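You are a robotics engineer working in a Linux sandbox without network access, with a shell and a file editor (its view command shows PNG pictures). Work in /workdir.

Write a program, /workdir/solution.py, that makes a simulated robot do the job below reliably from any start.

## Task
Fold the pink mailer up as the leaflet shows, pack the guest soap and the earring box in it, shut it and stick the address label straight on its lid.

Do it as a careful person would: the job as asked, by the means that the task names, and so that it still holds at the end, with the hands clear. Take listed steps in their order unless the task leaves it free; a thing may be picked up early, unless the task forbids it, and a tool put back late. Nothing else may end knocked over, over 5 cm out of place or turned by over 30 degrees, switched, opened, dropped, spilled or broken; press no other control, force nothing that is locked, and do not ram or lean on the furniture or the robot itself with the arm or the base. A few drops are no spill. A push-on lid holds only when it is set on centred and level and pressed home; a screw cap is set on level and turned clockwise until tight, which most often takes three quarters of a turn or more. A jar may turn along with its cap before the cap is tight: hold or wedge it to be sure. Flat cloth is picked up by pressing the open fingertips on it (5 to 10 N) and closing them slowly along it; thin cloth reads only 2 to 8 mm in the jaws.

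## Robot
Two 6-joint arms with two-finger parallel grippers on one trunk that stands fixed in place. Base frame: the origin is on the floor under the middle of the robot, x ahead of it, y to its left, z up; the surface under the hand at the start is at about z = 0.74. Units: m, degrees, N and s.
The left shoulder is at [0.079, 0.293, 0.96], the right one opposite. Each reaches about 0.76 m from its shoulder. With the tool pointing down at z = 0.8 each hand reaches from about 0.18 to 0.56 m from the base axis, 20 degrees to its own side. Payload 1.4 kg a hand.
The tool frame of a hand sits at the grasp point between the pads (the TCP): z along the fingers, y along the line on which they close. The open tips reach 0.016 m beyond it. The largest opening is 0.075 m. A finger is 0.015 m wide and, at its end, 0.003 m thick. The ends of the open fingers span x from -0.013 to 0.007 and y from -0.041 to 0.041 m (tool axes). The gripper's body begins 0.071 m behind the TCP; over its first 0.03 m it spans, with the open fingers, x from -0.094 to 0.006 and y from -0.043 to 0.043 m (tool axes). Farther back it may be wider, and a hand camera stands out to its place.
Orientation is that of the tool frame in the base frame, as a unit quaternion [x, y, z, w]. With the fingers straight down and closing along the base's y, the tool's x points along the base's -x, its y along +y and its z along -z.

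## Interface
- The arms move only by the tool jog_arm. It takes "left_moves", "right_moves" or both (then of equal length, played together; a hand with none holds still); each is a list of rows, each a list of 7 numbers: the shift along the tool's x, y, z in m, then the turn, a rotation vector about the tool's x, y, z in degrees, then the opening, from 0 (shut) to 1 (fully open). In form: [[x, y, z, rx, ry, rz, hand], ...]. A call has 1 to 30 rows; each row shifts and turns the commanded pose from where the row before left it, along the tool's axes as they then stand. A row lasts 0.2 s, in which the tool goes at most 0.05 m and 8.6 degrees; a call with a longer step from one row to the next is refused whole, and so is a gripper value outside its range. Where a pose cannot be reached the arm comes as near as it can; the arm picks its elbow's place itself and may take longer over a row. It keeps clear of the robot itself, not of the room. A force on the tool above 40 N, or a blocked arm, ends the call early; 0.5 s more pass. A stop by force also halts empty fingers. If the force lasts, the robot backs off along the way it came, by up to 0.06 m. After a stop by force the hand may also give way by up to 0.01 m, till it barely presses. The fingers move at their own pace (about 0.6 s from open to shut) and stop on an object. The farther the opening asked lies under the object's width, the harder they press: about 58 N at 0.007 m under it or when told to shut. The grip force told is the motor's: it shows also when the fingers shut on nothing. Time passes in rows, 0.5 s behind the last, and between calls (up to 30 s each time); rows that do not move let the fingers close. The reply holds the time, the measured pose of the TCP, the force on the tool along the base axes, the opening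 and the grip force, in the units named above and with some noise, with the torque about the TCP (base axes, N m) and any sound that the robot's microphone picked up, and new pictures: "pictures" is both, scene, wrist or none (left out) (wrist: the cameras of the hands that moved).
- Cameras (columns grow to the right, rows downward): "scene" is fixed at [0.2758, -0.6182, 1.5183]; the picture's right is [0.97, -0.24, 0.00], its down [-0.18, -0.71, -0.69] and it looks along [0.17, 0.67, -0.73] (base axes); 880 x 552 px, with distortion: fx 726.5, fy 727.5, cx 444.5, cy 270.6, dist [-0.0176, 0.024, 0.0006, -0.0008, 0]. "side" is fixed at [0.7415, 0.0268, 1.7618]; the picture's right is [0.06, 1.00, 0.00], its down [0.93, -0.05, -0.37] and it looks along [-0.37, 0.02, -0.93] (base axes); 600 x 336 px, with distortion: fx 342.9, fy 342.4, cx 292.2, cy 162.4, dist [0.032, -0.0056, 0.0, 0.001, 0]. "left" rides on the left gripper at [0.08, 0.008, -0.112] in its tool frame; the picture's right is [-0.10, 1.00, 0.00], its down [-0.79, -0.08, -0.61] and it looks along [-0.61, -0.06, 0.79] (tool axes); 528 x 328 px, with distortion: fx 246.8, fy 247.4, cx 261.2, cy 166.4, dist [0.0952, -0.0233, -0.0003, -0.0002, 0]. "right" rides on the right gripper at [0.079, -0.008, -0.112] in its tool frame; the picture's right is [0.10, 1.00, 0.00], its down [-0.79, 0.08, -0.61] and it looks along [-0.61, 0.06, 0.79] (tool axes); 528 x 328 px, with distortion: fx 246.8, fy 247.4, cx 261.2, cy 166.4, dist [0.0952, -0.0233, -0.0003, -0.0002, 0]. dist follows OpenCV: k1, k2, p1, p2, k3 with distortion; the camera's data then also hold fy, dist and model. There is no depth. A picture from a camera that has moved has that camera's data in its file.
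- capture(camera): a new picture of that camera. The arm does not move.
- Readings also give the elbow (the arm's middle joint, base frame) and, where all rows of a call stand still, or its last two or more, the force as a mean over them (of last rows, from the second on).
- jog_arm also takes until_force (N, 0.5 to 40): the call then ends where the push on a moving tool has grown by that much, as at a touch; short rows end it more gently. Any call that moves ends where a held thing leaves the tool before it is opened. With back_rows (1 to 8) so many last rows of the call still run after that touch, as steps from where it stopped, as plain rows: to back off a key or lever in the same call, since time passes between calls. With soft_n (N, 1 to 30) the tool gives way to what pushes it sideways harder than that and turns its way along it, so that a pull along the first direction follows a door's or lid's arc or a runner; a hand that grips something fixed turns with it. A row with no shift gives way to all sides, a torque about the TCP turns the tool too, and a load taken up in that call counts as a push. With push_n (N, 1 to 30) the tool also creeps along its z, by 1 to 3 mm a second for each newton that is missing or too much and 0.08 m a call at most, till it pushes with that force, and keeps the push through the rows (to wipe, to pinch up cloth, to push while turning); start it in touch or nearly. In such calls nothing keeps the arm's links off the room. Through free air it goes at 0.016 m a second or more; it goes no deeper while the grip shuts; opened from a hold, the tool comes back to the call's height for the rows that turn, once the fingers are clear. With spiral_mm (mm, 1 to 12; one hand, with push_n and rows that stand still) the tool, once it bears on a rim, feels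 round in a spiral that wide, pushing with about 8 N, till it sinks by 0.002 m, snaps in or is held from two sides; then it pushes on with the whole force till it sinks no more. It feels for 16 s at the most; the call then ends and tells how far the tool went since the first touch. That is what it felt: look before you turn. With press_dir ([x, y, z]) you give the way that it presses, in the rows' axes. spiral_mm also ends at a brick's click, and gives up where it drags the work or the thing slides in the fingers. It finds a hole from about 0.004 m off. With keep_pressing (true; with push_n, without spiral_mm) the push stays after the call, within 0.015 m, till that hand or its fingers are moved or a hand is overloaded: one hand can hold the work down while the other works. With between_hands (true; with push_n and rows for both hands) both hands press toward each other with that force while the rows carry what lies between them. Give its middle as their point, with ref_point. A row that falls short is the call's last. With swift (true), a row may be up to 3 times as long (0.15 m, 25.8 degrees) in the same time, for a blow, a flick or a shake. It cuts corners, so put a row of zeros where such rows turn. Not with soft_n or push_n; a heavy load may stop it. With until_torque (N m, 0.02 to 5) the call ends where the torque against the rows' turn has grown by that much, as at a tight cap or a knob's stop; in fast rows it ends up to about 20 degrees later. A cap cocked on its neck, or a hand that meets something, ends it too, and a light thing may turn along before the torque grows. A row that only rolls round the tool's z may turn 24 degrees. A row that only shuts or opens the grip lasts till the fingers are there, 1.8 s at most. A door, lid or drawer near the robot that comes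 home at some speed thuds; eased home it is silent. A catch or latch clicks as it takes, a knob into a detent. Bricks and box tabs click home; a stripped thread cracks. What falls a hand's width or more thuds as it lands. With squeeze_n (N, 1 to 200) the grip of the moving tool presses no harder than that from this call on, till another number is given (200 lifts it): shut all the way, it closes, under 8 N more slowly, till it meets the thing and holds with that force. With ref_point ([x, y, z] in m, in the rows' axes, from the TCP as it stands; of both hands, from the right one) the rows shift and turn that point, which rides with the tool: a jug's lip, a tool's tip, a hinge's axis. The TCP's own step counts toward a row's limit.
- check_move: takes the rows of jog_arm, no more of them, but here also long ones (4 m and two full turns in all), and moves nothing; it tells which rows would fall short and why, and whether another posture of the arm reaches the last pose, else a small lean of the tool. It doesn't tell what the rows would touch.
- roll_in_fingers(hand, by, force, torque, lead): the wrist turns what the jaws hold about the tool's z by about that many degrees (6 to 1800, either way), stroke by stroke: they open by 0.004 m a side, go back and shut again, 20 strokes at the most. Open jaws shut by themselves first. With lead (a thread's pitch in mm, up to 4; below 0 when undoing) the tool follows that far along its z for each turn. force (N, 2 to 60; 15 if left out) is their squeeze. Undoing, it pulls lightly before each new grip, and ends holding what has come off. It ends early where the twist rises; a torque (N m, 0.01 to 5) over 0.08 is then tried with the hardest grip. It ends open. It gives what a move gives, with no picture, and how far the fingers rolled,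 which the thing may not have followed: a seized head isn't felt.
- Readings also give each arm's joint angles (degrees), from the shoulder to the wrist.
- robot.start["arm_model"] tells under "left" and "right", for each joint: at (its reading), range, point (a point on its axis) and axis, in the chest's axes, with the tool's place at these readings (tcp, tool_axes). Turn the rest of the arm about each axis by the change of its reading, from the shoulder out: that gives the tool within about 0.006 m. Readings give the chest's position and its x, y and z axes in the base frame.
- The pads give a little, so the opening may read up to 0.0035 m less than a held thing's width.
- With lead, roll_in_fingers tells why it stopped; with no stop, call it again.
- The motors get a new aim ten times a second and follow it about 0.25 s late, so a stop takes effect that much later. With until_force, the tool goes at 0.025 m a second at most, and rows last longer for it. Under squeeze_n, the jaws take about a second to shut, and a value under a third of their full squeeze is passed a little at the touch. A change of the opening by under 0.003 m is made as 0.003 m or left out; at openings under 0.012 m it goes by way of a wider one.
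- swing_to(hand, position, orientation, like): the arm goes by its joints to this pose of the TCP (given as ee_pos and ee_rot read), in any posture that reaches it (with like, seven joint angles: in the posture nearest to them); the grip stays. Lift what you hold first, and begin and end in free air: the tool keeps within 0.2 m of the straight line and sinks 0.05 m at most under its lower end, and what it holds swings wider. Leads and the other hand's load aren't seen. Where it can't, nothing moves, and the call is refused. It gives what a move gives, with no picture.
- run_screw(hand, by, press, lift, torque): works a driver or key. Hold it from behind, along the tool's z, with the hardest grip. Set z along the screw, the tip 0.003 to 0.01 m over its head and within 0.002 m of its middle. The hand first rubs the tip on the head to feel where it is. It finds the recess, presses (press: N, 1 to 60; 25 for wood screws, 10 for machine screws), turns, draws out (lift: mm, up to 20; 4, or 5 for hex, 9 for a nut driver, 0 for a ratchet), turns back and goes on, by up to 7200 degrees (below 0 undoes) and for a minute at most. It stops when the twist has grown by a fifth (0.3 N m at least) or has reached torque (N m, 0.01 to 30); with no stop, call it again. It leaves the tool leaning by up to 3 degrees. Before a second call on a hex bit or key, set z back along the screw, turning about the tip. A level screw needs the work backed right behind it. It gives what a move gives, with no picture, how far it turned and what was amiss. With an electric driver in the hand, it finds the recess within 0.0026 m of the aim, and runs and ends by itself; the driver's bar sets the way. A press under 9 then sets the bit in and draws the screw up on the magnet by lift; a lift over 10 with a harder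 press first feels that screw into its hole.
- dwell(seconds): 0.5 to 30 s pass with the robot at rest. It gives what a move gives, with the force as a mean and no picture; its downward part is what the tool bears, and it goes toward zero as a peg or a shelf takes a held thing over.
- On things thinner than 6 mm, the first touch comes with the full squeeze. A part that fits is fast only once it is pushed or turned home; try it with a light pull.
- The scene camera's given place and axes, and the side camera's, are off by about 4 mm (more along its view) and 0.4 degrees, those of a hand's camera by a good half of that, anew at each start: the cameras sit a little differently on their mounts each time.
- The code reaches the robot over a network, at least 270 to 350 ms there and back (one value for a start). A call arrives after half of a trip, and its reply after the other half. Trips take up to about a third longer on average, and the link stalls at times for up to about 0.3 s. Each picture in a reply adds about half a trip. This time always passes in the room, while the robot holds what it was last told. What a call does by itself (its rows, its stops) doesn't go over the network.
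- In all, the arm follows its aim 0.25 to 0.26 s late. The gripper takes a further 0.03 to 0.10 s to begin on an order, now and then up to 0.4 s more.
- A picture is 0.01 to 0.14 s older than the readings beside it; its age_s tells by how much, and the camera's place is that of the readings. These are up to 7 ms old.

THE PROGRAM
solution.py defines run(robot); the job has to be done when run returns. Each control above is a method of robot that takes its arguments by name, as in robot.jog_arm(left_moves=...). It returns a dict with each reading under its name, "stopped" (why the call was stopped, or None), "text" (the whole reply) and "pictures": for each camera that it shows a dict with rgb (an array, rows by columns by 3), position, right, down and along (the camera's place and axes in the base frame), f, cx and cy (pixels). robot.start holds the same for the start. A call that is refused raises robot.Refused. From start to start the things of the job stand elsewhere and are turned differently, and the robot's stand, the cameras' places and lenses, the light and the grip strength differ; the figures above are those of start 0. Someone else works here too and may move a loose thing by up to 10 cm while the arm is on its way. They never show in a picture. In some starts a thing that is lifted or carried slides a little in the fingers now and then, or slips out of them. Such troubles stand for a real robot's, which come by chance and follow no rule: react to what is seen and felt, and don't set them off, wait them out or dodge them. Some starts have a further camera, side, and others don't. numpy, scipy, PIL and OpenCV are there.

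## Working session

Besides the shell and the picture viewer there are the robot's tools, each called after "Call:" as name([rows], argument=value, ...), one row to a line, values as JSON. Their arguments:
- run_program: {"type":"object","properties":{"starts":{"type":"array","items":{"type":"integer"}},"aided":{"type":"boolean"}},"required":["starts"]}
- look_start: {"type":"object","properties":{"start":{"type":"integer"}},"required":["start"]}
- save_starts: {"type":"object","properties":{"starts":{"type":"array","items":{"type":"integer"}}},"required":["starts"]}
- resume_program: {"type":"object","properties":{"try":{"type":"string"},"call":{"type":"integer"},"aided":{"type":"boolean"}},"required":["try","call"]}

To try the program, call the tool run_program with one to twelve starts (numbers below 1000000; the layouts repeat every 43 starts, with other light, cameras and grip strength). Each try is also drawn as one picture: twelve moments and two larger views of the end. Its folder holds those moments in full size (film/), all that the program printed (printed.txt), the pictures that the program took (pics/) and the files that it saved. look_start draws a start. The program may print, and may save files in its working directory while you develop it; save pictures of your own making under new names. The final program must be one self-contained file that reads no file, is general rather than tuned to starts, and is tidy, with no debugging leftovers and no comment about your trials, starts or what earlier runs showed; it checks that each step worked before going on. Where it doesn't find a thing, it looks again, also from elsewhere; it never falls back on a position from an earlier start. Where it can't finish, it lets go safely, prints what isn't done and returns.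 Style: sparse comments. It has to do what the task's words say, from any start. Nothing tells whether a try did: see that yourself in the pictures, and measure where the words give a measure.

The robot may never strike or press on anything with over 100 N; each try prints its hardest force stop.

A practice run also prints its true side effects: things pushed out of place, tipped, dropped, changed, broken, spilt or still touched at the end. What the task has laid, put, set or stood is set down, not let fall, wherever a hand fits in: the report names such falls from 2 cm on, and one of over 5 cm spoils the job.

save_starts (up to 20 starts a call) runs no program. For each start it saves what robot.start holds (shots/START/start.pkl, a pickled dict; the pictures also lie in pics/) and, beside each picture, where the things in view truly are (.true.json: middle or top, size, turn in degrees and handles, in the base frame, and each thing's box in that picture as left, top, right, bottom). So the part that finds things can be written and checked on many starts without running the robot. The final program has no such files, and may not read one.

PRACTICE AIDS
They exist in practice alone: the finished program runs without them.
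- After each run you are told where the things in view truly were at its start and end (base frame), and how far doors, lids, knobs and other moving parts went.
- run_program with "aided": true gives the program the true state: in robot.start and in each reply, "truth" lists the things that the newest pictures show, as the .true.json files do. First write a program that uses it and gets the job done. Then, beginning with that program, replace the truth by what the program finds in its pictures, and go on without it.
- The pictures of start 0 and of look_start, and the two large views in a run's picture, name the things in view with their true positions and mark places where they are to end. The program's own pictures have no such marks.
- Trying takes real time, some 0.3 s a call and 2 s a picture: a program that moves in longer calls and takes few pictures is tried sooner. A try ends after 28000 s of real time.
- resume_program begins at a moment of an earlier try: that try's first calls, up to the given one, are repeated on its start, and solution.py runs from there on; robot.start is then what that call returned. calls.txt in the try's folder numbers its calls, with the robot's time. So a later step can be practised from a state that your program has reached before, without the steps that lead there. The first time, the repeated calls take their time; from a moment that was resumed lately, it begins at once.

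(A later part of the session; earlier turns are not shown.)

```bash
cd /workdir && cat dev/job.py | sed -n 1,520p
```

```text
from core import *

FEEDER, LID = 75.0, 64.0
PACK_LEAN = 32
# Things are gripped a little before their middle, so that they reach the back wall while the hand stays off the lid.
GRIP = -3
# Width between the jaws, length and height; and places in the mailer.
SIZES = {"guest soap": (45, 70, 18), "earring box": (50, 50, 18), "label": (90, 66, 0)}
PACKING = {"guest soap": (-33, 16, 0), "earring box": (31, 14, 0)}
LID_FLAPS = ("tuck", "left wing", "right wing")


def dotted(*corners):
    return panel_rim(list(corners), 15, 0)[:, 0]


# Places on the flat blank for the fingertips that slide it.
PADS = np.array([(s * x, y, CARD) for s in (-1, 1) for x, y in (
    (196, 24), (196, -24), (130, 24), (130, -24), (113, -78), (113, 78), (108, 165), (50, -82), (45, 238), (55, 185), (55, 82), (55, 0))])
LABEL_PLACE = pose(20 * X)
LABEL_RIM = panel_rim(rectangle(45, 33)) * (1, 1, 0)
BOX_RIM = dotted(*rectangle(95, 53))
LEAFLET = [(-190, -25, 0), (190, -25, 0), (190, 110, 300), (-190, 110, 300)]

# For each part of the work: where the blank or a low part of a hand comes, the least x that leaves
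# the hands room before the robot's base, and the mailer's turn.
CREASING = np.r_[OUTLINE[::3, 0], dotted((135, -120), (280, -110), (297, -20), (285, 40), (205, 115), (135, 128))], 345, 0
ROLLING = dotted((135, -160), (262, -160), (262, -15), (245, 25), (222, 54), (135, 54)), 390, 0
CLOSING = dotted((93, -52), (240, 30), (235, 70), (200, 88), (93, 88)), 395, -5


class Stroke:
    """Rows for one hand, laid out in the mailer's frame as the path of one fingertip."""

    def __init__(self, rig, hand, R, side=(0, 0, 0), gap=0.0, frame=None):
        self.rig, self.hand, self.frame = rig, hand, frame
        self.finger = np.sign(np.round(R[:, 1] @ side, 3))
        self.p, self.R, self.gap, self.force = None, R, gap, np.zeros(3)
        self.path, self.gaps, self.forces = [], [], []
        self.floor, self.moment = rig.floor[hand], np.zeros(3)

    @property
    def M(self):
        return self.rig.M if self.frame is None else self.frame

    def tip(self, R, gap):
        return vec(np.clip(-1 - 30 * R[2, 0], -5, 4.5), self.finger * gap / 2, 16)

    def pose(self, p, R, gap):
        return placed(self.M, p + self.floor * Z, R, self.tip(R, gap))

    def add(self, rows):
        self.path += rows
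        self.gaps += [self.gap] * len(rows)
        self.forces += [self.force] * len(rows)
        return self

    def arrive(self, p, height=90, step=25.0):
        gap, self.gap, self.p = self.gap, self.rig.gap[self.hand], np.asarray(p, float)
        self.add(self.rig.rise(self.hand, TABLE + height, step))
        self.gap = gap
        start = self.path[-1] if self.path else None
        return self.add(self.rig.cross(self.hand, self.pose(p, self.R, gap), TABLE + height, step, start))

    def to(self, p=None, R=None, gap=None, force=(0, 0, 0), step=12.0, rows=1, moment=(0, 0, 0)):
        p = self.p if p is None else np.asarray(p, float)
        R, gap = self.R if R is None else R, self.gap if gap is None else gap
        p0, R0, gap0, force0, moment0, turn = self.p, self.R, self.gap, self.force, self.moment, rotvec(R @ self.R.T)
        sizes = np.linalg.norm(p - p0) / step, np.linalg.norm(turn) / 7, abs(gap - gap0) / 20, rows
        arm, near = self.rig.arms[self.hand], self.rig.joints(self.hand)
        bend = arm.joints_near(self.pose(p, R, gap), near, TIP) - arm.joints_near(self.pose(p0, R0, gap0), near, TIP)
        count = int(np.ceil(max(*sizes, abs(bend[:4]).max() / max(4, step / 3)) - 1e-6))
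        for s in np.arange(1, count + 1) / count:
            self.p, self.R = p0 + s * (p - p0), rot(s * turn) @ R0
            self.gap, self.force = gap0 + s * (gap - gap0), force0 + s * (force - force0)
            self.moment, axes = moment0 + s * (moment - moment0), self.M[:3, :3]
            T = self.rig.command(self.hand, self.pose(self.p, self.R, self.gap),
                                 axes @ self.force, self.tip(self.R, self.gap), axes @ self.moment)
            self.add(self.rig.line(self.hand, [T], 45, 8.4, self.path[-1] if self.path else None))
        return self

    def reached(self):
        return at(inv(self.M) @ self.rig.tool(self.hand), self.tip(self.R, self.gap)) - self.floor * Z

    def touched(self, height):
        """Takes heights from here on from the surface that the fingertip presses on."""
        error = self.reached()[2] - height
        self.floor, self.p = self.floor + error, self.p - error * Z
        sunk = 0.19 * (-self.force[2] - 10)
        self.rig.floor[self.hand] = np.clip((self.rig.floor[self.hand] + self.floor + sunk) / 2, -6, 6)

    def stay(self):
        """Goes on from where the fingertip now is."""
        self.p = self.reached() * (1, 1, 0) + self.p * Z

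    def rebase(self, turned=False):
        self.R = self.M[:3, :3].T @ self.rig.tool(self.hand)[:3, :3] if turned else self.R
        self.p = self.reached()
        return self

    def by(self, d, **how):
        return self.to(self.p + d, **how)

    def wait(self, rows):
        return self.to(force=self.force, rows=rows, moment=self.moment)


class Crease:
    """A crease of the flat blank, and the upright plane in which its flap is folded."""

    def __init__(self, origin, inward, length):
        self.origin, self.inward, self.length = vec(*origin, 0), inward, length

    def point(self, u, z):
        return self.origin + u * self.inward + z * Z

    def along(self, angle):
        return Z * sin(angle) - self.inward * cos(angle)

    def arc(self, angle, radius):
        return self.origin + Z * CARD / 2 + radius * self.along(angle)

    def tilted(self, R, tilt):
        return rot(np.cross(self.inward, Z) * tilt) @ R


def keep_step(strokes):
    for stroke in strokes:
        stroke.add(stroke.path[-1:] * (max(len(other.path) for other in strokes) - len(stroke.path)))


def upright(body, lean):
    return facing(leaning((body, lean)), body)


def label_tab(R):
    """Where on the label's free edge a hand with these axes pinches it: at the corner toward its own bulk."""
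    return vec(-32 * np.sign(R[0, 2] + 0.8 * R[0, 0]), -22, 0) + 3 * unit(R[:, 2] * (1, 1, 0))


def label_way(R, height):
    """The fingertips at the label's edge, drawn back from it, and lifted clear."""
    p, back = label_tab(R) + (height - 10 * R[2, 2] + 83 * abs(R[0, 1])) * Z, -unit(R[:, 2] * (1, 1, 0))
    return p, p + 32 * back, p + 45 * back + 40 * Z, p + 45 * Z


def peeling(R, p, roll):
    """The fingertips' place and axes after they have rolled the label's pinched corner up."""
    side = np.sign(p[0])
    T = about(vec(15 * side, 0, FEEDER), -side * roll * Y)
    return at(T, p), T[:3, :3] @ R


def side_creases(*hands):
    return [f"{hand} {name}" for hand in hands for name in ("wall", "top", "inner")]


def turned_like(P, like, name):
    """Of a block's poses that look the same, the one nearest to like."""
    turn = wrap(yaw_of(P) - yaw_of(like), 90 if SIZES[name][0] == SIZES[name][1] else 180)
    return flat_pose(*P[:2, 3], yaw_of(like) + turn)


def on_lid(lid, x, y=196):
    return at(panel_poses({"back": 90, "lid": lid})["lid"], (x, y, 0))


class Job(Rig):
    def __init__(self, robot):
        super().__init__(robot)
        self.angles = dict.fromkeys(NAMES, 0.0)
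        self.loose, self.locked, self.pinched, self.things = set(), set(), set(), {}
        self.M = self.work = self.feeder = self.leaflet = self.edge = None
        self.walled = self.pressed = self.propped = self.laid = False
        self.bearing = dict.fromkeys(HANDS, 10)
        self.label_axes, self.grip_height, self.attempt, self.lost, self.doubts = None, 6, 0, 0, []

    def note(self, trouble):
        print(f"trying again: {trouble}")
        return trouble

    def find_blank(self):
        view = self.view("scene")
        grid = table_grid((430, 0), 400, 8, CARD)
        _, M = match_blank(view, grid, range(0, 360, 6))
        T, _, _ = view.fit(inv(view.T) @ M, OUTLINE, (12, 7, 4, 3), [30] * 3 + [2] * 3)
        M = view.T @ T
        ray = M[:3, 3] - view.T[:3, 3]
        self.M = flat_pose(*(M[:3, 3] + ray * (TABLE - M[2, 3]) / ray[2] / 2)[:2], yaw_of(M))
        self.balance("scene", self.M)

    def sight(self, calibration, hand, rough):
        """Adds a hand's picture of the flat blank and of its own fingers to the calibration."""
        view = self.view(hand)
        given = view.T
        calibration.add_fingers(hand, view, self.reading(hand))
        view.T, M = self.camera(hand, view), self.M
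        if rough:
            grid = table_grid(M[:2, 3], 330, 5, CARD)
            _, M = match_blank(view, grid, yaw_of(M) + np.arange(-12, 13, 3))
        reaches = (22, 14, 8, 5, 3, 3) if rough else (12, 7, 4, 3)
        T, info, good = view.fit(inv(view.T) @ M, OUTLINE, reaches, [25] * 3 + [5] * 3)
        if good.sum() > 40:
            calibration.add(hand, self.joints(hand), given, T, info)
        return good.sum() > 40

    def calibrate(self):
        """Returns whether both hands saw the blank well, and in one place."""
        calibration, seen = Calibration(self.arms), dict.fromkeys(HANDS, 0)
        calibration.new_place(self.M, (7, 7, 0.6))
        centre = flat_pose(np.clip(self.M[0, 3], 380, 500), np.clip(self.M[1, 3], -70, 70), -90)
        for k, (p, lean, body) in enumerate((
                ((170, -40, 170), [], (-0.8, 0.6)),
                ((175, 40, 110), [(-X, 15)], (-1, -0.4)),
                ((120, -110, 110), [(-X, 30)], (0, 1)),
                ((175, -20, 100), [(Y, 30)], (-1, 0.1)))):
            paths = {}
            for h, s in SIDE.items():
                flip = vec(s, 1, 1)
                R = facing(leaning(*lean) * flip, vec(*body, 0) * flip)
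                paths[h] = self.cross(h, self.eased(h, placed(centre, p * flip, R)), TABLE + 100)
            self.play(paths, dict.fromkeys(HANDS, OPEN), rest=1, pictures="wrist")
            for h in HANDS:
                seen[h] += self.sight(calibration, h, rough=not seen[h])
            self.M = calibration.solve()
            for h in HANDS:
                if seen[h] and h not in self.tints:
                    self.balance(h, self.M)
        return min(seen.values()) > 2 and np.mean(calibration.misfit) < 40

    def track(self, sights, unsure, starts=()):
        tracker = Tracker(sights, self.M, self.angles, self.loose)
        if starts:
            tracker.search(starts)
        return tracker.follow(unsure), tracker

    def locate(self, *unsure, free=False):
        """Brings the mailer's place and angles up to date. The creases named may stand at any angle."""
        self.loose |= set(unsure)
        sights = lambda: [Sight(self.look(hand), (1, 0.3) if free else (2, 0.8)) for hand in HANDS]
        fits = [self.track(sights(), unsure)]
        best = lambda: max(fits, key=lambda fit: fit[0])
        if best()[0] < 0.58:
            self.reply = self.robot.dwell(seconds=3)
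            fits += [self.track(sights(), unsure, starts) for starts in ((), [self.M])]
        if best()[0] < 0.58 and free:
            starts = [self.M @ pose(R=rot(Z * turn)) for turn in (0, 45, -45, 110, -110, 180)]
            fits += [self.track(sights(), NAMES), self.track(sights() + [Sight(self.look("scene"), (5, 0.5))], unsure, starts)]
        share, tracker = best()
        self.lost = 0 if share > (0.35 if free else 0.48) else self.lost + 1
        if not self.lost:
            self.M, self.angles = tracker.M, dict(zip(NAMES, tracker.angles))
            self.loose |= {name for name, leeway in zip(NAMES, tracker.leeway) if leeway > 2}
        elif free or self.lost > 1:
            raise Trouble("the mailer is not to be seen")
        return share

    def watch(self, *strokes, unsure=(), **options):
        self.run(*strokes, pictures="wrist", **options)
        self.locate(*unsure)

    def rock(self, up):
        """Expects the base to rock up on the back crease, as when the back wall is pinned, or to lie flat."""
        bend = self.angles["base"] + self.angles["back"]
        self.angles.update(base=bend * up, back=bend * (not up))

    def run(self, *strokes, **options):
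        paths = {s.hand: s.path for s in strokes}
        gaps = {s.hand: [self.gap[s.hand]] + s.gaps for s in strokes}
        for s in strokes:
            s.path, s.gaps, s.forces = [], [], []
        self.play(paths, gaps, **options)

    def pin(self, hand, p, force=9, height=100, lean=25, tilt=8, heading=0, above=14, down=True):
        """Shut fingers, leaning away from the other hand, that press on the card."""
        inward = -SIDE[hand] * X
        R = facing(leaning((inward, lean), (Y, tilt)), inward * cos(heading) + Y * sin(heading))
        p = vec(*p, CARD)[:3]
        high = pose(Z * above) @ placed(self.M, p, R)
        R = self.M[:3, :3].T @ self.eased(hand, high)[:3, :3]
        stroke = Stroke(self, hand, R).arrive(p + (above - CARD) * Z, height)
        return stroke.to(p, step=6).to(force=-Z * force, rows=2) if down else stroke

    def aside(self, hand, beyond=0):
        """Takes a hand, with shut fingers, to where it is out of the way and sees the whole mailer."""
        s = SIDE[hand]
        if self.angles["back"] > 60:
            p, R = (s * (185 + beyond), -72, 195), upright(-s * X, 30)
        else:
            p, R = (s * 205, -40, 165), upright(vec(-s * cos(25), sin(25), 0), 22)
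        for share in (0, 0.35, 0.7, 1):
            square = flat_pose(*(self.M[:2, 3] + share * (vec(400, 0) - self.M[:2, 3])), -90)
            try:
                axes = square[:3, :3].T @ self.eased(hand, placed(square, p, R))[:3, :3]
                stroke = Stroke(self, hand, axes, gap=self.gap[hand], frame=square).arrive(p, 120)
                break
            except Unreachable:
                if share == 1:
                    raise
        stroke.gap = 0
        return stroke.wait(1 + int(self.gap[hand] / 40))

    def retreat(self):
        holding = {hand: self.width(hand) + 22 for hand in HANDS if self.gap[hand] < self.width(hand) - 1.5}
        if holding:
            self.play({}, holding, rest=2, squeeze_n=200)
        for tries_left in (2, 1, 0):
            try:
                self.run(*(self.aside(hand) for hand in HANDS), pictures="wrist", squeeze_n=200)
                break
            except Blocked:
                if not tries_left:
                    raise
        for hand in HANDS:
            drift = offset(inv(self.aim[hand]) @ self.reading(hand))
            if np.linalg.norm(drift[:3]) > 9 or np.linalg.norm(drift[3:]) > 3:
                self.aim[hand] = self.reading(hand)
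                self.adrift.add(hand)
        self.settle()

    def give_up(self):
        for step in (self.retreat, lambda: self.play({h: self.rise(h, TABLE + 190) for h in HANDS})):
            try:
                return step()
            except Exception as trouble:
                print(f"drawing the hands back: {trouble}")

    def clear(self, *unsure):
        self.retreat()
        self.locate(*unsure, *self.loose & {"base", "back"}, free=True)

    def stance(self, hand, crease, body, lean, *keys):
        """Tool axes for work on a crease: leaning along it no more than it takes to reach the keys (u, z, tilt)."""
        for lean in range(lean, 40, 3):
            R = upright(body, lean)
            if self.reaches(hand, *(placed(self.M, crease.point(u, z), crease.tilted(R, tilt)) for u, z, tilt in keys)):
                return R
        raise Unreachable("a flap is out of reach")

    def catch(self, hand, crease, R, pin, push=6):
        """Sets one fingertip on the table and lets it slide up against a flat flap's cut edge."""
        length = crease.length
        stroke = Stroke(self, hand, crease.tilted(R, 4), -crease.inward, OPEN)
        stroke.arrive(crease.point(-length - 6, 10), 70).to(crease.point(-length - 6, -2), force=-7 * Z, step=5)
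        self.run(stroke.wait(1))
        stroke.touched(0)
        stroke.to(crease.point(-length, 0), force=push * crease.inward - 7 * Z, rows=2)
        stroke.to(force=push * crease.inward - Z, rows=5)
        self.brace(pin, stroke)
        return stroke

    def brace(self, pin, stroke, share=0.6):
        """Lets the pinning hand lean against the stroke's push, row by row."""
        for force in stroke.forces[len(pin.path):]:
            pin.to(force=pin.force * Z - share * force * (1, 1, 0), rows=1, step=200)

    def lag(self, stroke, pin, ahead):
        """How far the fingertip, measured from the pinning one, lags behind its goal."""
        return (stroke.p - stroke.reached() - pin.p + pin.reached()) @ ahead

    def chase(self, stroke, pin, most, within=6):
        for _ in range(3):
            ahead = unit(stroke.force * (1, 1, 0))
            lag = self.lag(stroke, pin, ahead)
            force = stroke.force + 0.25 * lag * ahead
            if lag < within or np.linalg.norm(stroke.force[:2]) > most - 0.5:
                return
            force[:2] *= min(1, most / np.linalg.norm(force[:2]))
            self.brace(pin, stroke.to(force=force, rows=2).wait(1), 0.8)
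            self.run(stroke, pin)

    def carry(self, stroke, pin, crease, R, keys):
        """Takes a flap through the keys: angle, radius less its length, tilt, opening, thrust along it, push across it."""
        for angle, short, tilt, gap, thrust, push in keys:
            force = push * crease.along(angle + 90) - thrust * crease.along(angle)
            stroke.to(crease.arc(angle, crease.length - short) - Z, crease.tilted(R, tilt), gap, force, step=18)
        self.brace(pin, stroke)

    def let_up(self, stroke, pin, crease, start=155):
        for angle in range(start, 60, -20):
            stroke.to(crease.arc(angle, crease.length - 8), step=20)
        stroke.to(crease.arc(70, crease.length + 25), step=20)
        self.brace(pin, stroke)
        self.run(stroke, pin)

    def fold_back_ear(self, hand, thrust=10):
        s = SIDE[hand]
        crease = Crease((s * 90, 76), -s * X, 49)
        R = self.stance(hand, crease, Y, 3, (30, 50, 0), (60, 5, 20))
        pin = self.pin(OTHER[hand], (-s * 46, 82), 20, lean=30)
        self.watch(pin, self.aside(hand))
        pin.stay()
        pin.touched(CARD)
        if self.angles[hand + " back ear"] < 12:
            stroke = self.catch(hand, crease, R, pin)
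            self.carry(stroke, pin, crease, R, [(angle, 0, 4, OPEN, share * thrust, 1)
                                                for angle, share in ((8, 0.8), (20, 1), (35, 1), (50, 0.8))])
            self.carry(stroke, pin, crease, R, ((68, 0, 6, 55, 5, 2), (88, 4, 12, 35, 3, 2)))
        else:
            stroke = Stroke(self, hand, crease.tilted(R, 20), -crease.inward, 35).arrive(crease.point(-58, 4), 70)
            self.carry(stroke, pin, crease, R, [(angle, short, 20, 35, 0, 1) for angle, short in ((4, 4), (20, 7), (45, 10), (68, 10), (88, 10))])
        self.run(stroke, pin)
        self.carry(stroke, pin, crease, R, [(angle, 10, 20, 25, 0, push) for angle, push in ((108, 2), (130, 3), (150, 3), (171, 7))])
        self.run(stroke, pin)
        self.angles[hand + " back ear"] = 90
        self.let_up(stroke, pin, crease)

    def crease_back(self, hand):
        """Bends the back wall up once, so that the base rocks off the table when that wall is pressed down."""
        stroke, lean = self.take_back_ear(hand, 0, (34, 31), 0)
        self.haul(self.work, stroke)
        turn = 62 - lean
        self.turn_back(stroke, turn)
        self.run(stroke)
        self.turn_back(stroke, -0.55 * turn, 3)
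        self.angles.update(base=18, back=0)
        self.run(stroke.to(gap=36).wait(1).by(vec(0, -15, 55), step=25))

    def scoop(self, hand, crease, R, u, z, tilt=29):
        """Slides one open finger down past a raised edge at (u, z) and in under it."""
        slope, low = sin(tilt) / cos(tilt), np.clip(z / 3.4, 8, 16)
        stroke = Stroke(self, hand, crease.tilted(R, tilt), -crease.inward, OPEN)
        stroke.arrive(crease.point(u - 12 - 10 * slope, z + 10), 125)
        stroke.to(crease.point(u - 9 + (z - low) * slope, low), step=15)
        return stroke.to(crease.point(u + 3 + (z - low) * slope, low))

    def fold_front(self, hand):
        """Gets a finger under the front wall while the base is rocked up, then folds the wall right over."""
        s = SIDE[hand]
        crease, R = Crease((s * 40, -51.5), Y, 60.5), upright(-s * X, 26)
        on_base = lambda: self.pin(OTHER[hand], (-s * 30, 21), 22, 50, lean=33, tilt=-4, heading=35, above=26)
        raised = self.angles["front"] > 25
        pin = on_base() if raised else self.pin(OTHER[hand], (-s * 25, 84), 12, lean=32, tilt=-4, heading=30, above=28)
        self.rock(not raised)
        self.watch(pin, self.aside(hand))
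        pin.stay()
        _, y, z = at(self.in_panel("front"), (0, -112, 0))
        stroke = self.scoop(hand, crease, R, y + 51.5, min(z, 60))
        self.run(stroke)
        if not raised:
            pin = on_base()
            self.rock(False)
            self.angles["front"] = 12
            self.watch(pin, unsure=["front"])
            pin.stay()
        self.carry(stroke, pin, crease, R, (
            (34, 16, 28, OPEN, 0, 4), (56, 14, 28, 65, 0, 5), (76, 14, 24, 50, 0, 6),
            (94, 13, 21, 38, 0, 6), (112, 13, 21, 30, 0, 6)))
        self.run(stroke, pin)
        self.chase(stroke, pin, 10)
        self.angles["front"] = 95
        self.locate("front")
        if self.angles["front"] < 70:
            raise Trouble("the front wall did not come up")
        pin.stay()
        self.carry(stroke, pin, crease, R, ((134, 10, 21, 25, 0, 7), (143, 10, 21, 25, 0, 11)))
        self.run(stroke.wait(1), pin.to(force=-19 * Z, rows=2))
        # A crease sets the more, the farther and the longer it is bent.
        for force in (20, 27, 33, 37):
            self.run(stroke.rebase().to(force=force * crease.along(240), rows=3).wait(2))
            _, y, z = stroke.reached()
            bend = 180 - np.degrees(np.arctan2(z - CARD, y + 51.5))
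            if bend > 148.5 + 3 * (self.attempt and raised) or np.linalg.norm(self.reply[hand + "_contact_force"]) > 23:
                break
        self.reply = self.robot.dwell(seconds=float(np.interp(bend, (150, 154, 158, 163), (28, 18, 9, 4))))
        ears = np.interp(bend, (148, 163), (-12, -44))
        self.angles.update({"front": 87, "left front ear": ears, "right front ear": ears})
        self.let_up(stroke, pin, crease, 135)

    def crease_side(self, hand):
        """Gets a finger under the end of a side flap while the base is rocked up, and bends the flap up."""
        s = SIDE[hand]
        self.rock(True)
        self.watch(self.pin(OTHER[hand], (-s * 30, 84), 14, 110, lean=18, tilt=-3, heading=10, above=30), self.aside(hand))
        base, flap = self.in_panel("base"), Crease((s * 93.3, -30), -s * X, 128)
        _, y, z = at(base, flap.origin)
        crease = Crease((s * 93.3, y), -s * X, 128)
        depth = self.intrusion(at(self.M, [(s * 295, y, 0) for y in (-30, 0, 30)])).max()
        lean, tilt = (10, 20) if depth > -16 else (3, 29)
        R = self.stance(hand, crease, rot(s * Z * 25 * (depth > 0 or self.attempt % 2)) @ Y, lean, (-130, 8, tilt))
        stroke = self.scoop(hand, crease, R, -128, z + 128 * sin(self.angles[hand + " wall"]), tilt)
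        for angle, radius in ((2, 112), (14, 110), (28, 110), (42, 110), (55, 110), (67, 110), (78, 110)):
            stroke.to(at(base, flap.arc(angle, radius)), force=1.5 * flap.along(angle + 90), step=22)
        self.run(stroke)
        self.angles[hand + " wall"] = 34
        self.run(stroke.to(at(base, flap.arc(56, 116)), step=25).to(at(base, flap.arc(46, 160)), step=22))

    def fold_front_ear(self, hand):
        s = SIDE[hand]
        if self.angles[OTHER[hand] + " front ear"] > 45:
            pin = self.pin(OTHER[hand], (-s * 48, 20), 17, lean=27, above=22)
        else:
            # The fingers' taper keeps the wall from leaning in, where its ear would catch on the side flap.
            pin = self.pin(OTHER[hand], (-s * 55, 12), 0, lean=32, tilt=0, above=30, down=False)
            pin.to((-s * 55, 12, 10), step=10).to((-s * 55, -34, 10)).to((-s * 55, -34, CARD)).to(force=-17 * Z, rows=2)
        self.rock(False)
        self.watch(pin, self.aside(hand))
        lean = max(0.0, 58 * cos(self.angles["front"]))
        key = lambda x, y, z, tilt, gap: ((s * x, y, z), rot(X * tilt) @ upright(-s * X, 28), gap)
        first = lambda tilt: key(120, -97 - lean, 17, tilt, 0)
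        tilt = next((tilt for tilt in (12, 8, 4) if self.reaches(hand, placed(self.M, *first(tilt)[:2]), room=9, margin=0)), 1)
        way = [first(tilt), key(128, -78, 16, tilt + 2, 0), key(134, -56, 16, 12 + tilt / 2, 0), key(130, -36, 17, 18, 0),
               key(118, -22, 22, 14, 42 + lean), key(97, -16, 26, 6, 42 + lean / 2), key(75, -22, 28, 0, 35),
               key(62, -34, 28, 0, 22)]
        stroke = Stroke(self, hand, way[0][1], Y).arrive(way[0][0])
        for k in way[1:]:
            stroke.to(*k)
        self.run(stroke)
        # The pinch turns the mailer a little, so the pinning fingertip has to be able to slip.
        pin.stay()
        self.run(stroke.wait(1).to(*key(58, -48, 28, 0, 4)).wait(1), pin.to(force=-8 * Z))
        self.angles[hand + " front ear"] = 92
        for p, R, gap in way[:3:-1]:
            stroke.to(p, R, gap + 3, step=18)
        pin.stay()
        self.run(stroke.by(Z * 65, step=30), pin.to(force=-14 * Z, rows=2))

    def take_back_ear(self, hand, angle, spot, lean):
        """Pinches a back ear at a spot (along the wall, off the wall) while the back wall stands at that angle."""
        p = at(panel_poses({"back": angle})["back"], (SIDE[hand] * 88.5, 51.5 + spot[0], spot[1]))
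```

```bash
cd /workdir && sed -n 520,1000p dev/job.py
```

```text
        p = at(panel_poses({"back": angle})["back"], (SIDE[hand] * 88.5, 51.5 + spot[0], spot[1]))
        while lean < 20 and not self.reaches(hand, *(placed(M, p + 40 * Z, upright(Y, lean)) for M in (self.M, self.work))):
            lean += 2
        stroke = Stroke(self, hand, upright(Y, lean), gap=36).arrive(p, 115)
        self.run(stroke.to(gap=0).wait(1), squeeze_n=200)
        return stroke, lean

    def astray(self, goal, shift, turn):
        d = inv(self.M) @ goal
        return np.linalg.norm(d[:2, 3]) > shift or abs(yaw_of(d)) > turn

    def haul(self, goal, *strokes):
        """Slides the mailer to the goal by what the strokes' fingers hold."""
        for _ in range(2):
            if self.astray(goal, 10, 3):
                T = inv(self.M) @ goal
                for stroke in strokes:
                    stroke.to(at(T, stroke.p), T[:3, :3] @ stroke.R, force=-2 * Z, step=14).wait(1)
                self.M = goal
                self.watch(*strokes)
                for stroke in strokes:
                    stroke.rebase(True)

    def square(self):
        hand = "right" if self.angles["right back ear"] > 70 else "left"
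        stroke, _ = self.take_back_ear(hand, self.angles["back"], (34, 31), 0)
        self.haul(self.work, stroke)
        self.run(stroke.to(gap=36).wait(1).by(vec(0, -10, 55), step=25))

    def turn_back(self, stroke, by, steps=10, force=3):
        T = about(vec(0, 51.5, CARD / 2), X * by / steps)
        for _ in range(steps):
            stroke.to(at(T, stroke.p), T[:3, :3] @ stroke.R, force=-force * Z)

    def trim_back(self, stroke):
        """Leaves the lid leaning back a little, so that its wings stay clear of the side flaps."""
        for _ in range(4):
            lack = 85.5 - self.angles["back"] - np.clip(self.angles["lid"], -2, 5)
            if abs(lack) < 1.3:
                return
            self.turn_back(stroke, np.clip(1.2 * lack, -8, 15), 2, 14)
            self.angles["back"] += np.clip(lack, -6, 12)
            self.watch(stroke.wait(1))

    def raise_back(self, hand):
        """Turns the back wall up by its ears, hand over hand; this hand ends holding it down."""
        angle = self.angles["back"] * (self.angles["back"] > 28)
        first, lean = self.take_back_ear(OTHER[hand], angle, (34, 31), 0)
        if not angle:
            self.haul(self.work, first)
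        turn = max(0, 56 - lean - angle)
        self.turn_back(first, turn)
        self.angles.update(base=0, back=angle + turn)
        self.watch(first, unsure=["back"])
        second, _ = self.take_back_ear(hand, self.angles["back"], (38, 27), 4)
        self.haul(self.place_for(*ROLLING), first.rebase(True), second)
        self.run(first.to(gap=36).wait(1).by(vec(0, -12, 50), step=25))
        self.turn_back(second, 91 - self.angles["back"])
        self.angles["back"] = 86
        self.watch(second.to(force=-14 * Z, rows=2), self.aside(OTHER[hand]), unsure=["back", "lid"])
        if self.angles["back"] < 84:
            self.turn_back(second, min(20, 93 - self.angles["back"]))
            self.angles["back"] = 86
        self.watch(second.to(force=-16 * Z, rows=2).wait(1))
        return second

    def trim_front(self, hold):
        """Nudges the front wall upright, so that its ears leave room for the side walls' tops."""
        for force in (1.5, 3, 3, 5):
            stroke = Stroke(self, "left", rot(X * 24) @ upright(X, 25)).arrive((-40, -78, 46), 80)
            self.run(stroke.to((-40, -53, 46), force=force * Y, step=7).wait(2))
            self.watch(stroke.to((-40, -80, 52), step=10).by(vec(-40, 0, 50), step=25))
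            if self.angles["front"] > 86:
                return
            if self.angles["front"] < 83 and self.angles["back"] > 76:
                # The fingers that hold the back wall may stand in a front ear's way.
                self.turn_back(hold.rebase(True), -8, 2, 14)
                self.angles["back"] -= 6
                self.watch(hold.wait(1))

    def roll_side(self, hand):
        """Scoops a side flap up and turns its inner wall over the ears, down into the box."""
        s = SIDE[hand]
        crease, R = Crease((s * 93.3, 18), -s * X, 61), upright(Y, 48)
        low, self.clicks = np.clip(self.angles[hand + " wall"] - 9, 4, 40), 0
        stroke = Stroke(self, hand, crease.tilted(R, 42), crease.inward).arrive(crease.arc(low, 146), 125)
        self.run(stroke.to(crease.arc(low, 112)))
        for angle, radius, gap in ((25, 110, 0), (40, 110, 0), (54, 108, 10), (68, 103, 30), (82, 98, 50), (94, 95, 62)):
            if angle > low:
                stroke.to(crease.arc(angle, radius), gap=gap, step=16)
        self.run(stroke.to(crease.point(24, 92), gap=70).to(crease.point(40, 78), crease.tilted(R, 40), 70))
        for u, z, tilt, gap in ((50, 57, 24, 63), (49, 36, 10, 56), (40, 25, 2, 46), (29, 22, 0, 35)):
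            stroke.to(crease.point(u, z), crease.tilted(R, tilt), gap)
        self.run(stroke, squeeze_n=200)
        self.angles.update(zip(side_creases(hand), (89, 84, 94)))
        self.watch(stroke.to(crease.point(21, 21) - 4 * Y, upright(Y, 44), 25, rows=2).wait(1), unsure=[hand + " wall"])
        if self.angles[hand + " wall"] < 72 and not self.clicks:
            raise Trouble("a side wall did not come up")
        stroke.p, stroke.finger = stroke.p + s * X * stroke.gap / 2, 0
        return stroke

    def side_bend(self, hand):
        return sum(self.angles[name] for name in side_creases(hand))

    def astride_side(self, hand):
        """Sets the fingers astride a side, rolling it first unless it already hangs in the box."""
        if self.angles[hand + " wall"] < 60 or self.side_bend(hand) < 215:
            return self.roll_side(hand)
        s, self.clicks = SIDE[hand], 0
        stroke = Stroke(self, hand, upright(Y, 44), gap=62).arrive((s * 90, 0, 85), 125)
        self.run(stroke.to((s * 90, 14, 45)).to((s * 88, 14, 21), gap=25).wait(1))
        return stroke

    def shut_on_side(self, stroke, squeeze, force=4):
        stroke.gap = 0
        stroke.to(stroke.p * (0, 1, 1) + SIDE[stroke.hand] * 90 * X).wait(2)
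        self.run(stroke.to(force=-force * Z, rows=2).wait(2), squeeze_n=squeeze)
        if self.width(stroke.hand) > 12 and not self.clicks:
            self.run(stroke.to(force=3 * Z, rows=2).wait(3).to(force=-force * Z, rows=2).wait(1), squeeze_n=200)
        return self.clicks

    def stroke_side(self, stroke, squeeze, roll):
        """Strokes down with a light pinch, which draws the inner wall along till its tab clicks home."""
        s = SIDE[stroke.hand]
        self.run(stroke.to(rows=2).wait(2), squeeze_n=squeeze)
        R = rot(-s * roll * Y) @ stroke.R
        for force in (1.1 * squeeze, 1.1 * squeeze + 5):
            stroke.by(-5 * Z, R=R, force=-force * Z, moment=-s * Y * 0.04 * squeeze * (roll > 0), rows=4)
            self.run(stroke.wait(1))
        stroke.rebase(True).R = rot(s * roll * Y) @ stroke.R
        self.run(stroke.to(force=-10 * Z, rows=2).wait(2), squeeze_n=200)
        return self.clicks

    def lock_side(self, stroke, roll=0):
        """Pinches the two walls of a side together and strokes down, till the tab clicks into its slot."""
        pinch, squeeze = ((14, 4), 14) if roll else ((200, 10), 10)
        if self.shut_on_side(stroke, *pinch) or stroke.hand in self.locked or self.stroke_side(stroke, squeeze, roll):
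            self.locked.add(stroke.hand)

    def relock_side(self, stroke, roll=0):
        if stroke.hand not in self.locked:
            self.clicks = 0
            stroke.to(rows=1).to(gap=21).wait(2).to((SIDE[stroke.hand] * 87, 14, 32 if roll else 21), upright(Y, 44), step=8)
            self.run(stroke.wait(1))
            self.lock_side(stroke, roll)

    def let_go(self, stroke, gap=30):
        stroke.to(rows=1).to(gap=gap).wait(1).by(vec(0, -16, 75), step=25)
        self.run(stroke.by(vec(SIDE[stroke.hand] * 30, -10, 45), step=25) if gap > 50 else stroke)

    def first_side(self):
        hold = self.raise_back("right")
        self.trim_back(hold.rebase(True))
        self.trim_front(hold)
        self.trim_back(hold.rebase(True))
        stroke = self.roll_side("left")
        self.lock_side(stroke)
        for turn, roll in ((0, 0), (2, 7), (-5, 0), (4, 0)):
            if not self.locked:
                self.turn_back(hold, turn, 2, 16)
                self.run(hold.wait(1))
                self.relock_side(stroke, roll)
        self.let_go(hold)
        return stroke

    def build_walls(self):
        hand = max(HANDS, key=self.side_bend)
        if self.side_bend(hand) < 215 or self.angles["back"] < 78:
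            first = self.first_side()
        else:
            first = self.astride_side(hand)
            self.lock_side(first)
            self.haul(self.place_for(*ROLLING), first.rebase(True))
        self.locate()
        second = self.astride_side(OTHER[first.hand])
        self.lock_side(second)
        for roll, stroke in itertools.product((0, 7, 0), (second, first)):
            self.relock_side(stroke, roll)
        self.locate()
        if len(self.locked) == 2:
            self.haul(self.place_for(*CLOSING), first.rebase(True), second.rebase(True))
        for stroke in sorted((first, second), key=lambda stroke: stroke.hand in self.locked):
            self.let_go(stroke, 24 if stroke.hand in self.locked else 70)

    def in_panel(self, name):
        return panel_poses(self.angles)[name]

    def lid_axes(self, hand, lean):
        """Tool axes that close across the standing lid, with the fingers leaning in from the hand's side."""
        s = SIDE[hand]
        return self.in_panel("lid")[:3, :3] @ facing(vec(-s * sin(lean), -cos(lean), 0), vec(-s, 1, 0))

    def hold_lid(self, hand):
        """Pinches the standing lid from the side. Returns the stroke and its way out."""
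        s, F, wing = SIDE[hand], self.in_panel("lid"), self.angles[hand + " wing"]
        if wing > 40:
            return self.fold_wing(hand, None)
        bulge = 45 * sin(max(wing, 0))
        way = [(at(F, (s * x, y, 1.5 + share * bulge / 2)), self.lid_axes(hand, lean), 44 + share * bulge)
               for x, y, lean, share in ((152, 200, 48, 1), (108, 168, 52, 1), (64, 154, 68, 0))]
        stroke = Stroke(self, hand, way[0][1], gap=way[0][2]).arrive(way[0][0], 140)
        stroke.to(*way[1], step=20).to(*way[2], step=20)
        self.watch(stroke.to(gap=0).wait(1), squeeze_n=200)
        return stroke.rebase(True), [(None, None, 40), *way[1::-1]]

    def flap_keys(self, hand, hinge, out, lean, radius):
        """For a flap of the standing lid: its direction at an angle, and the key of a fingertip that sweeps it."""
        F = self.in_panel("lid")
        along = lambda angle: F[:3, :3] @ (out * cos(angle) + Z * sin(angle))

        def key(angle, more=0, gap=0):
            R = rot(X * np.interp(angle, (-12, 70), (18, 0))) @ self.lid_axes(hand, np.interp(angle, (75, 140), (50, lean)))
            return at(F, (*hinge, CARD / 2)) + (radius + more) * along(angle), R, gap

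        return along, key

    def leave(self, stroke, way):
        for key in way:
            stroke.to(*key, step=18)
        self.run(stroke)
        self.angles[stroke.hand + " wing"] = min(self.angles[stroke.hand + " wing"], 93)

    def fold_tuck(self):
        self.keep_box()
        holder, way_out = self.hold_lid("left")
        along, key = self.flap_keys("right", (30, 212.1), Y, 55, 37)
        p, R, _ = key(-24, 55)
        first, ahead = np.interp(self.angles["tuck"], (12, 32), (7, 3)), along(90)
        stroke = Stroke(self, "right", R).arrive(p, 110).wait(1).to(*key(-38, 9), step=18)
        for angle, more, share in ((-14, -1, 0.3), (6, -2, 0.6), (28, 0, 0.9)):
            stroke.to(*key(angle, more), force=share * first * ahead)
        # If the push is too light for the crease, the fingertip slides down the flap and lags behind.
        for push in first + np.array((0, 1.5, 3, 4.5)):
            stroke.to(*key(44, 4), force=push * ahead, rows=2).wait(2)
            for angle, more, share in ((54, 2, 0.88), (67, 1, 0.55), (78, 0, 0.3), (88, 0, 0.08)):
                stroke.to(*key(angle, more), force=share * push * ahead - (1 - share) * 4 * Z)
            self.brace(holder, stroke.wait(1), 0.75)
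            self.run(stroke, holder)
            if self.lag(stroke, holder, ahead) < 16:
                break
        push = np.clip(0.2 * self.lag(stroke, holder, ahead) - 1.5, -4.5, 0)
        self.brace(holder, stroke.to(*key(114), force=push * ahead - 4 * Z, step=8).wait(2), 0.7)
        self.run(stroke, holder)
        self.angles["tuck"] = 62
        self.run(stroke.to(*key(100)).to(*key(70, 6), step=18).to(*key(28, 46), step=18), holder.to(rows=2))
        self.leave(holder, way_out)

    def fold_wing(self, hand, holder):
        """Sweeps a wing over and pinches it flat to the lid. Returns the stroke and its way out."""
        s, others = SIDE[hand], [holder] if holder else []
        for push in (1.2, 3):
            along, key = self.flap_keys(hand, (s * 82.1, 156), s * X, 70, 32)
            p, R, _ = key(-24, 44)
            stroke = Stroke(self, hand, R, along(90)).arrive(p, 110).to(*key(-36, 8), step=18)
            for angle, more, gap, share in ((-12, 0, 0, 0.3), (8, -1, 18, 0.6), (30, 0, 34, 0.9), (51, 1, 50, 1)):
                stroke.to(*key(angle, more, gap), force=share * push * along(90))
            for angle, gap, share in ((72, 56, 0.8), (92, 58, 0.5), (110, 56, 0.2), (125, 48, 0), (136, 44, 0)):
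                stroke.to(*key(angle, 1, gap), force=share * push * along(90) - (1 - share) * 1.6 * along(0))
            for other in others:
                self.brace(other, stroke, 0.8)
            self.run(stroke, *others)
            stroke.to(*key(150, 0, 24)).gap = 0
            self.run(stroke.to(*key(175), rows=2).wait(2), *(other.to(rows=2) for other in others), squeeze_n=200)
            way_out = [key(*k) for k in ((140, 0, 32), (105, 4, 46), (70, 10, 52), (28, 50, 52))]
            if 3.6 < self.width(hand) < 11:
                self.run(stroke.rebase(True).to(rows=2))
                self.pinched.add(hand)
                self.angles[hand + " wing"] = 175
                self.loose.discard(hand + " wing")
                return stroke, way_out
            self.leave(stroke, way_out)
        raise Trouble("a wing did not fold")

    def open_wings(self):
        return [hand for hand in HANDS[::-1] if self.angles[hand + " wing"] < (50 if hand in self.pinched else 78)]

    def fold_wings(self):
        self.keep_box()
        hands = self.open_wings() or HANDS
        holder, way_out = self.hold_lid(OTHER[hands[0]])
        for hand in hands:
            folder = self.fold_wing(hand, holder)
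            self.leave(holder, way_out)
            holder, way_out = folder
            self.locate()
            holder.rebase(True)
        self.leave(holder, way_out)

    def pin_wall(self, hand):
        """Shut fingers, leaning away from the lid's way, that press on the top of a side wall."""
        s = SIDE[hand]
        stroke = Stroke(self, hand, facing(leaning((-s * X, 32), (Y, 15)), Y)).arrive((s * 99, -30, 86), 120)
        self.watch(stroke.to((s * 87, -30, 76)).wait(1), self.aside(OTHER[hand]), squeeze_n=200)
        for _ in range(2):
            miss = np.clip(vec(s * 87, 0, 0) - stroke.reached(), -5, 5) * X
            self.run(stroke.to(vec(s * 87, -30, LID - 5) + miss, step=6).wait(1))
            self.run(stroke.rebase().to(force=-16 * Z - s * 0.5 * X, rows=2).wait(1))
            if stroke.reached()[2] > LID - 11:
                return stroke
            self.watch(stroke.to(rows=1).to((s * 87, -30, 76), step=8).wait(1))
        raise Trouble("the fingers slid off a side wall")

    def open_lid(self, hand):
        """Pushes a lid that has sunk with its tuck flap outside back up, by that flap's edge."""
        s, pin = SIDE[hand], self.pin_wall(OTHER[hand])
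        lid = Crease((s * -20, 51.5), Y, 100)
        _, y, z = at(self.in_panel("tuck"), (0, 267, 0)) - lid.point(0, LID)
        radius, start = np.hypot(y, z), np.degrees(np.arctan2(z, -y))
        edge = lambda angle, radius: lid.arc(max(angle, 8), radius) + (LID - 12) * Z
        stroke = Stroke(self, hand, upright(-s * X, 25)).arrive(edge(start, radius) - 20 * Y, 190)
        stroke.to(edge(start, radius)).to(edge(start + 3, min(radius - 8, 116)), force=2 * Y, step=6)
        for angle in np.linspace(start + 8, min(114 - self.lid_angle(), 88), 6):
            stroke.to(edge(angle, 116), force=2 * Y)
        self.run(stroke.wait(4))
        self.angles.update(lid=12, tuck=68)
        self.run(stroke.by(vec(0, -35, 10)).by(vec(0, -35, 20), step=20), pin.to(force=pin.force * Z, rows=2))
        self.run(pin.to(rows=2).by(vec(-s * 20, 0, 20)))

    def shut_lid(self, hand):
        """Pinches lid and tuck flap together and steers the flap in behind the front wall."""
        s, R = SIDE[hand], upright(-SIDE[hand] * X, 38)
        pin = self.pin_wall(OTHER[hand])
        lid0, tuck0 = self.lid_angle(), np.clip(self.angles["tuck"], 45, 90)

        def key(lid, tuck, gap, radius=38, share=1):
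            """The front finger on the flap, with the force that both creases need."""
            tilt, F = rot(X * max(0, lid - 32, -1.3 * lid)), panel_poses({"back": 90, "lid": lid, "tuck": tuck})["tuck"]
            push = 4 * max(0, tuck - tuck0) / radius
            drag = (4 * min(lid - lid0, 12 + 0.45 * lid) - push * (radius + 100 * cos(tuck))) / (100 * sin(tuck))
            force = share * F[:3, :3] @ (push * Z + max(drag, -0.5 * push) * Y)
            return at(F, (-s * 30, 212.1 + radius, 0)) + tilt[:, 1] * gap / 2, tilt @ R, gap, force

        p, axes, *_ = key(lid0, tuck0, 56, 33)
        stroke = Stroke(self, hand, axes, gap=56).arrive(p + 30 * Z, 205).wait(1).to(p)
        stroke.to(*key(lid0, max(80, tuck0), 56, 34), step=8).to(*key(lid0, 100, 56, 36), step=8)
        self.angles.update(lid=self.angles["lid"] + 6, tuck=108)
        self.watch(stroke.to(*key(lid0 + 3, 118, 56), step=8).wait(1), unsure=["lid", "tuck"])
        if self.angles["tuck"] < 78:
            self.run(stroke.by(50 * Z))
            raise Trouble("the finger missed the tuck flap")
        for angle in np.linspace(lid0 + 6, 30, 5):
            stroke.to(*key(angle, 118, 56))
        self.brace(pin, stroke.wait(1), 0.5)
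        self.run(stroke, pin)
        stroke.gap = 0
        for angle, rows in ((30, 5), (36, 1), (42, 1), (48, 1), (53, 1), (58, 1), (62, 1), (67, 2)):
            p, axes, _, force = key(angle, 114, 42, share=0.5)
            stroke.to(p, axes, 0, force, step=9, rows=rows)
        self.brace(pin, stroke.wait(1), 0.5)
        self.run(stroke, pin, squeeze_n=9)
        if stroke.reached()[2] > LID + 25:
            for angle in np.linspace(45, lid0, 5):
                stroke.to(*key(angle, 110, 56, share=0.5))
            self.run(stroke.to(*key(lid0, tuck0, 56, 33)).by(45 * Z), pin.to(force=pin.force * Z, rows=2), squeeze_n=200)
            raise Trouble("the lid caught on its way down")
        # The finger on the lid keeps it down while the other one lets the flap go.
        stroke.finger, stroke.gap = np.sign(R[:, 1] @ Y), self.width(hand) + 2
        stroke.rebase(True).by(-4 * Z, R=R, force=-2 * Z, rows=5)
        stroke.to((-s * 30, -6, LID + 14), gap=62, force=-3 * Z, step=6).to((-s * 30, -6, LID + 2), force=-6 * Z, step=6)
        self.run(stroke.wait(1), pin.to(force=pin.force * Z, rows=2), squeeze_n=200)
        self.reply = self.robot.dwell(seconds=8)
        self.angles.update(lid=74, tuck=100)
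        self.run(stroke.to(rows=2).by(36 * Z, step=6).by(vec(s * 40, -22, 75), step=22))
        self.run(pin.to(rows=2).by(vec(-s * 20, 0, 20)))

    def press_lid(self):
        """Presses a lid whose flaps are in home along its front edge, with both hands, till its crease has set."""
        lid = min(90, self.lid_angle())
        pins = [self.pin(hand, on_lid(lid, 52 * s), 0, 130, lean=33, tilt=0, above=22, down=False) for hand, s in SIDE.items()]
        self.run(*pins, squeeze_n=200)
        for pin in pins:
            for angle in np.linspace(lid, 90, 4):
                pin.to(on_lid(angle, 52 * SIDE[pin.hand]), force=-3 * Z, step=8)
        self.run(*(pin.wait(1) for pin in pins))
        self.run(*(pin.rebase().to(force=-14 * Z, rows=4).wait(2) for pin in pins))
        self.propped = np.mean([pin.reached()[2] for pin in pins]) > LID + 8
        self.reply = self.robot.dwell(seconds=20)
        self.angles.update(lid=89, tuck=92)
        self.pressed = True
        self.run(*(pin.to(rows=2).by(15 * Z, step=5).by(40 * Z, step=20) for pin in pins))

    def tip_back(self):
        """Lifts the mailer's front for a moment, so that what has got under the tuck flap slides to the back."""
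        self.keep_box()
        start = lambda s: (vec(s * 96, -18, 44), rot(34 * X) @ upright(-s * X, 24))
        strokes = [Stroke(self, hand, start(s)[1]).arrive(start(s)[0] + 16 * s * X, 115) for hand, s in SIDE.items()]
        self.run(*strokes)
        for angles in (range(0, 51, 5), range(50, -1, -5)):
            for angle in angles:
                T = about(53 * Y, -angle * X)
                for stroke, s in zip(strokes, SIDE.values()):
                    p, R = start(s)
                    stroke.to(at(T, p), T[:3, :3] @ R, force=-7 * s * X, rows=5 if angle == angles[0] else 1)
                keep_step(strokes)
            self.run(*strokes)
        self.propped = False
        self.run(*(stroke.to(rows=2).by(14 * SIDE[stroke.hand] * X) for stroke in strokes))

    def lid_angle(self):
        return self.angles["lid"] + self.angles["back"] - 90

    def tucked(self):
        return self.lid_angle() > (56 if self.angles["tuck"] > 88 else 70)

    def close_lid(self):
        self.pressed = False
        if self.tucked() and self.propped:
            self.tip_back()
        elif self.tucked():
            self.press_lid()
        elif self.lid_angle() > 22:
            self.open_lid("left")
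        else:
            self.keep_box()
            self.shut_lid("left")

    def grips(self, name, leans, skews=(0,)):
        """Frames on a thing (the jaws close along X) and leans with which the left hand reaches it."""
        width, length, _ = SIZES[name]
        others = [P[:3, 3] for other, P in self.things.items() if other != name]
        for elbow, skew, lean in itertools.product((42, 0), skews, leans):
            frames = [self.things[name] @ pose(R=rot(Z * (turn + skew))) for turn in range(0, 360, 90 if width == length else 180)]
            crowding = lambda F: sum(max(0, 50 - np.linalg.norm(at(F, (x, GRIP, 0)) - p)) for p in others for x in (-42, 42))
            for F in sorted(frames, key=lambda F: abs(wrap(yaw_of(F) + 120)) + 8 * crowding(F)):
                if self.reaches("left", *(placed(F, (0, GRIP, z), upright(Y, lean)) for z in (6, 60)), room=10, elbow=elbow):
                    yield F, lean

    def take(self, name, leans, skews=(0,)):
        """Picks a thing up a little. Returns the stroke and the hand's lean."""
        score, near = 0, False
        for leeway in (9, 9, 14, 20):
            F, lean = next(self.grips(name, leans, skews), (None, None))
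            if F is None:
                raise Unreachable(f"the {name} is out of reach")
            stroke = Stroke(self, "left", upright(Y, lean), gap=OPEN, frame=F).arrive((0, GRIP, 42), 42 if score > 0.5 else 100)
            self.run(stroke.wait(1), pictures="wrist", squeeze_n=200)
            before = self.things[name]
            score, P = self.spot(name, [self.look("left")], before[:2, 3], 110) if lean < 35 else (0, None)
            if near and score <= 0.5:
                break
            self.things[name] = turned_like(P if score > 0.5 else self.seek(name, [], before), before, name)
            near = np.linalg.norm((inv(before) @ self.things[name])[:2, 3]) < leeway
            if near and score > 0.5:
                break
        else:
            raise Trouble(f"the {name} does not stay put")
        stroke.frame = self.things[name] @ inv(before) @ F
        self.run(stroke.to((0, GRIP, 30)).to((0, GRIP, 6)).wait(1))
        stroke.gap = 0
        self.run(stroke.wait(6), squeeze_n=13)
        self.grip_height = np.clip(stroke.reached()[2], 6, 13)
        self.bear(name, stroke.by(Z * 30).wait(1))
        return stroke, lean

    def holds(self, name):
        return self.gap["left"] < 10 and abs(self.width("left") - SIZES[name][0] - 2) < 8

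    def bear(self, name, stroke, **options):
        self.run(stroke, load=name, **options)
        if not self.holds(name):
            raise Trouble(f"the {name} is not in the fingers")

    def put(self, name, stroke, height):
        low = vec(*stroke.p[:2], height + self.grip_height)
        self.bear(name, stroke.to(low + 10 * Z, step=14).to(low, force=-2 * Z, step=5).wait(1))
        self.things[name] = stroke.M
        self.run(stroke.rebase().to(rows=1).to(gap=self.width("left") + 10, rows=1).wait(3))

    def berth(self, P, way):
        """How far a thing's middle stays from the flat blank on its way."""
        shapes = [np.array(panel[3], np.float32) for panel in PANELS.values()]
        points = [tuple(at(inv(M), P[:3, 3])[:2]) for M in way]
        return -max(cv2.pointPolygonTest(shape, p, True) for shape in shapes for p in points)

    def parking(self, name, way):
        """A free place from which a thing can be taken for packing, as clear of the blank as may be."""
        others = [P[:3, 3] for other, P in self.things.items() if other != name]
        spots = [flat_pose(x, y, 0) for y in (330, 365, 400, 435, 470) for x in (390, 440, 490, 540)]
        crowding = lambda P: sum(max(0, 105 - np.linalg.norm(P[:3, 3] - p)) for p in others)
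        return min(spots, key=lambda P: max(0, 68 - self.berth(P, way)) + crowding(P) ** 2 / 8)
```

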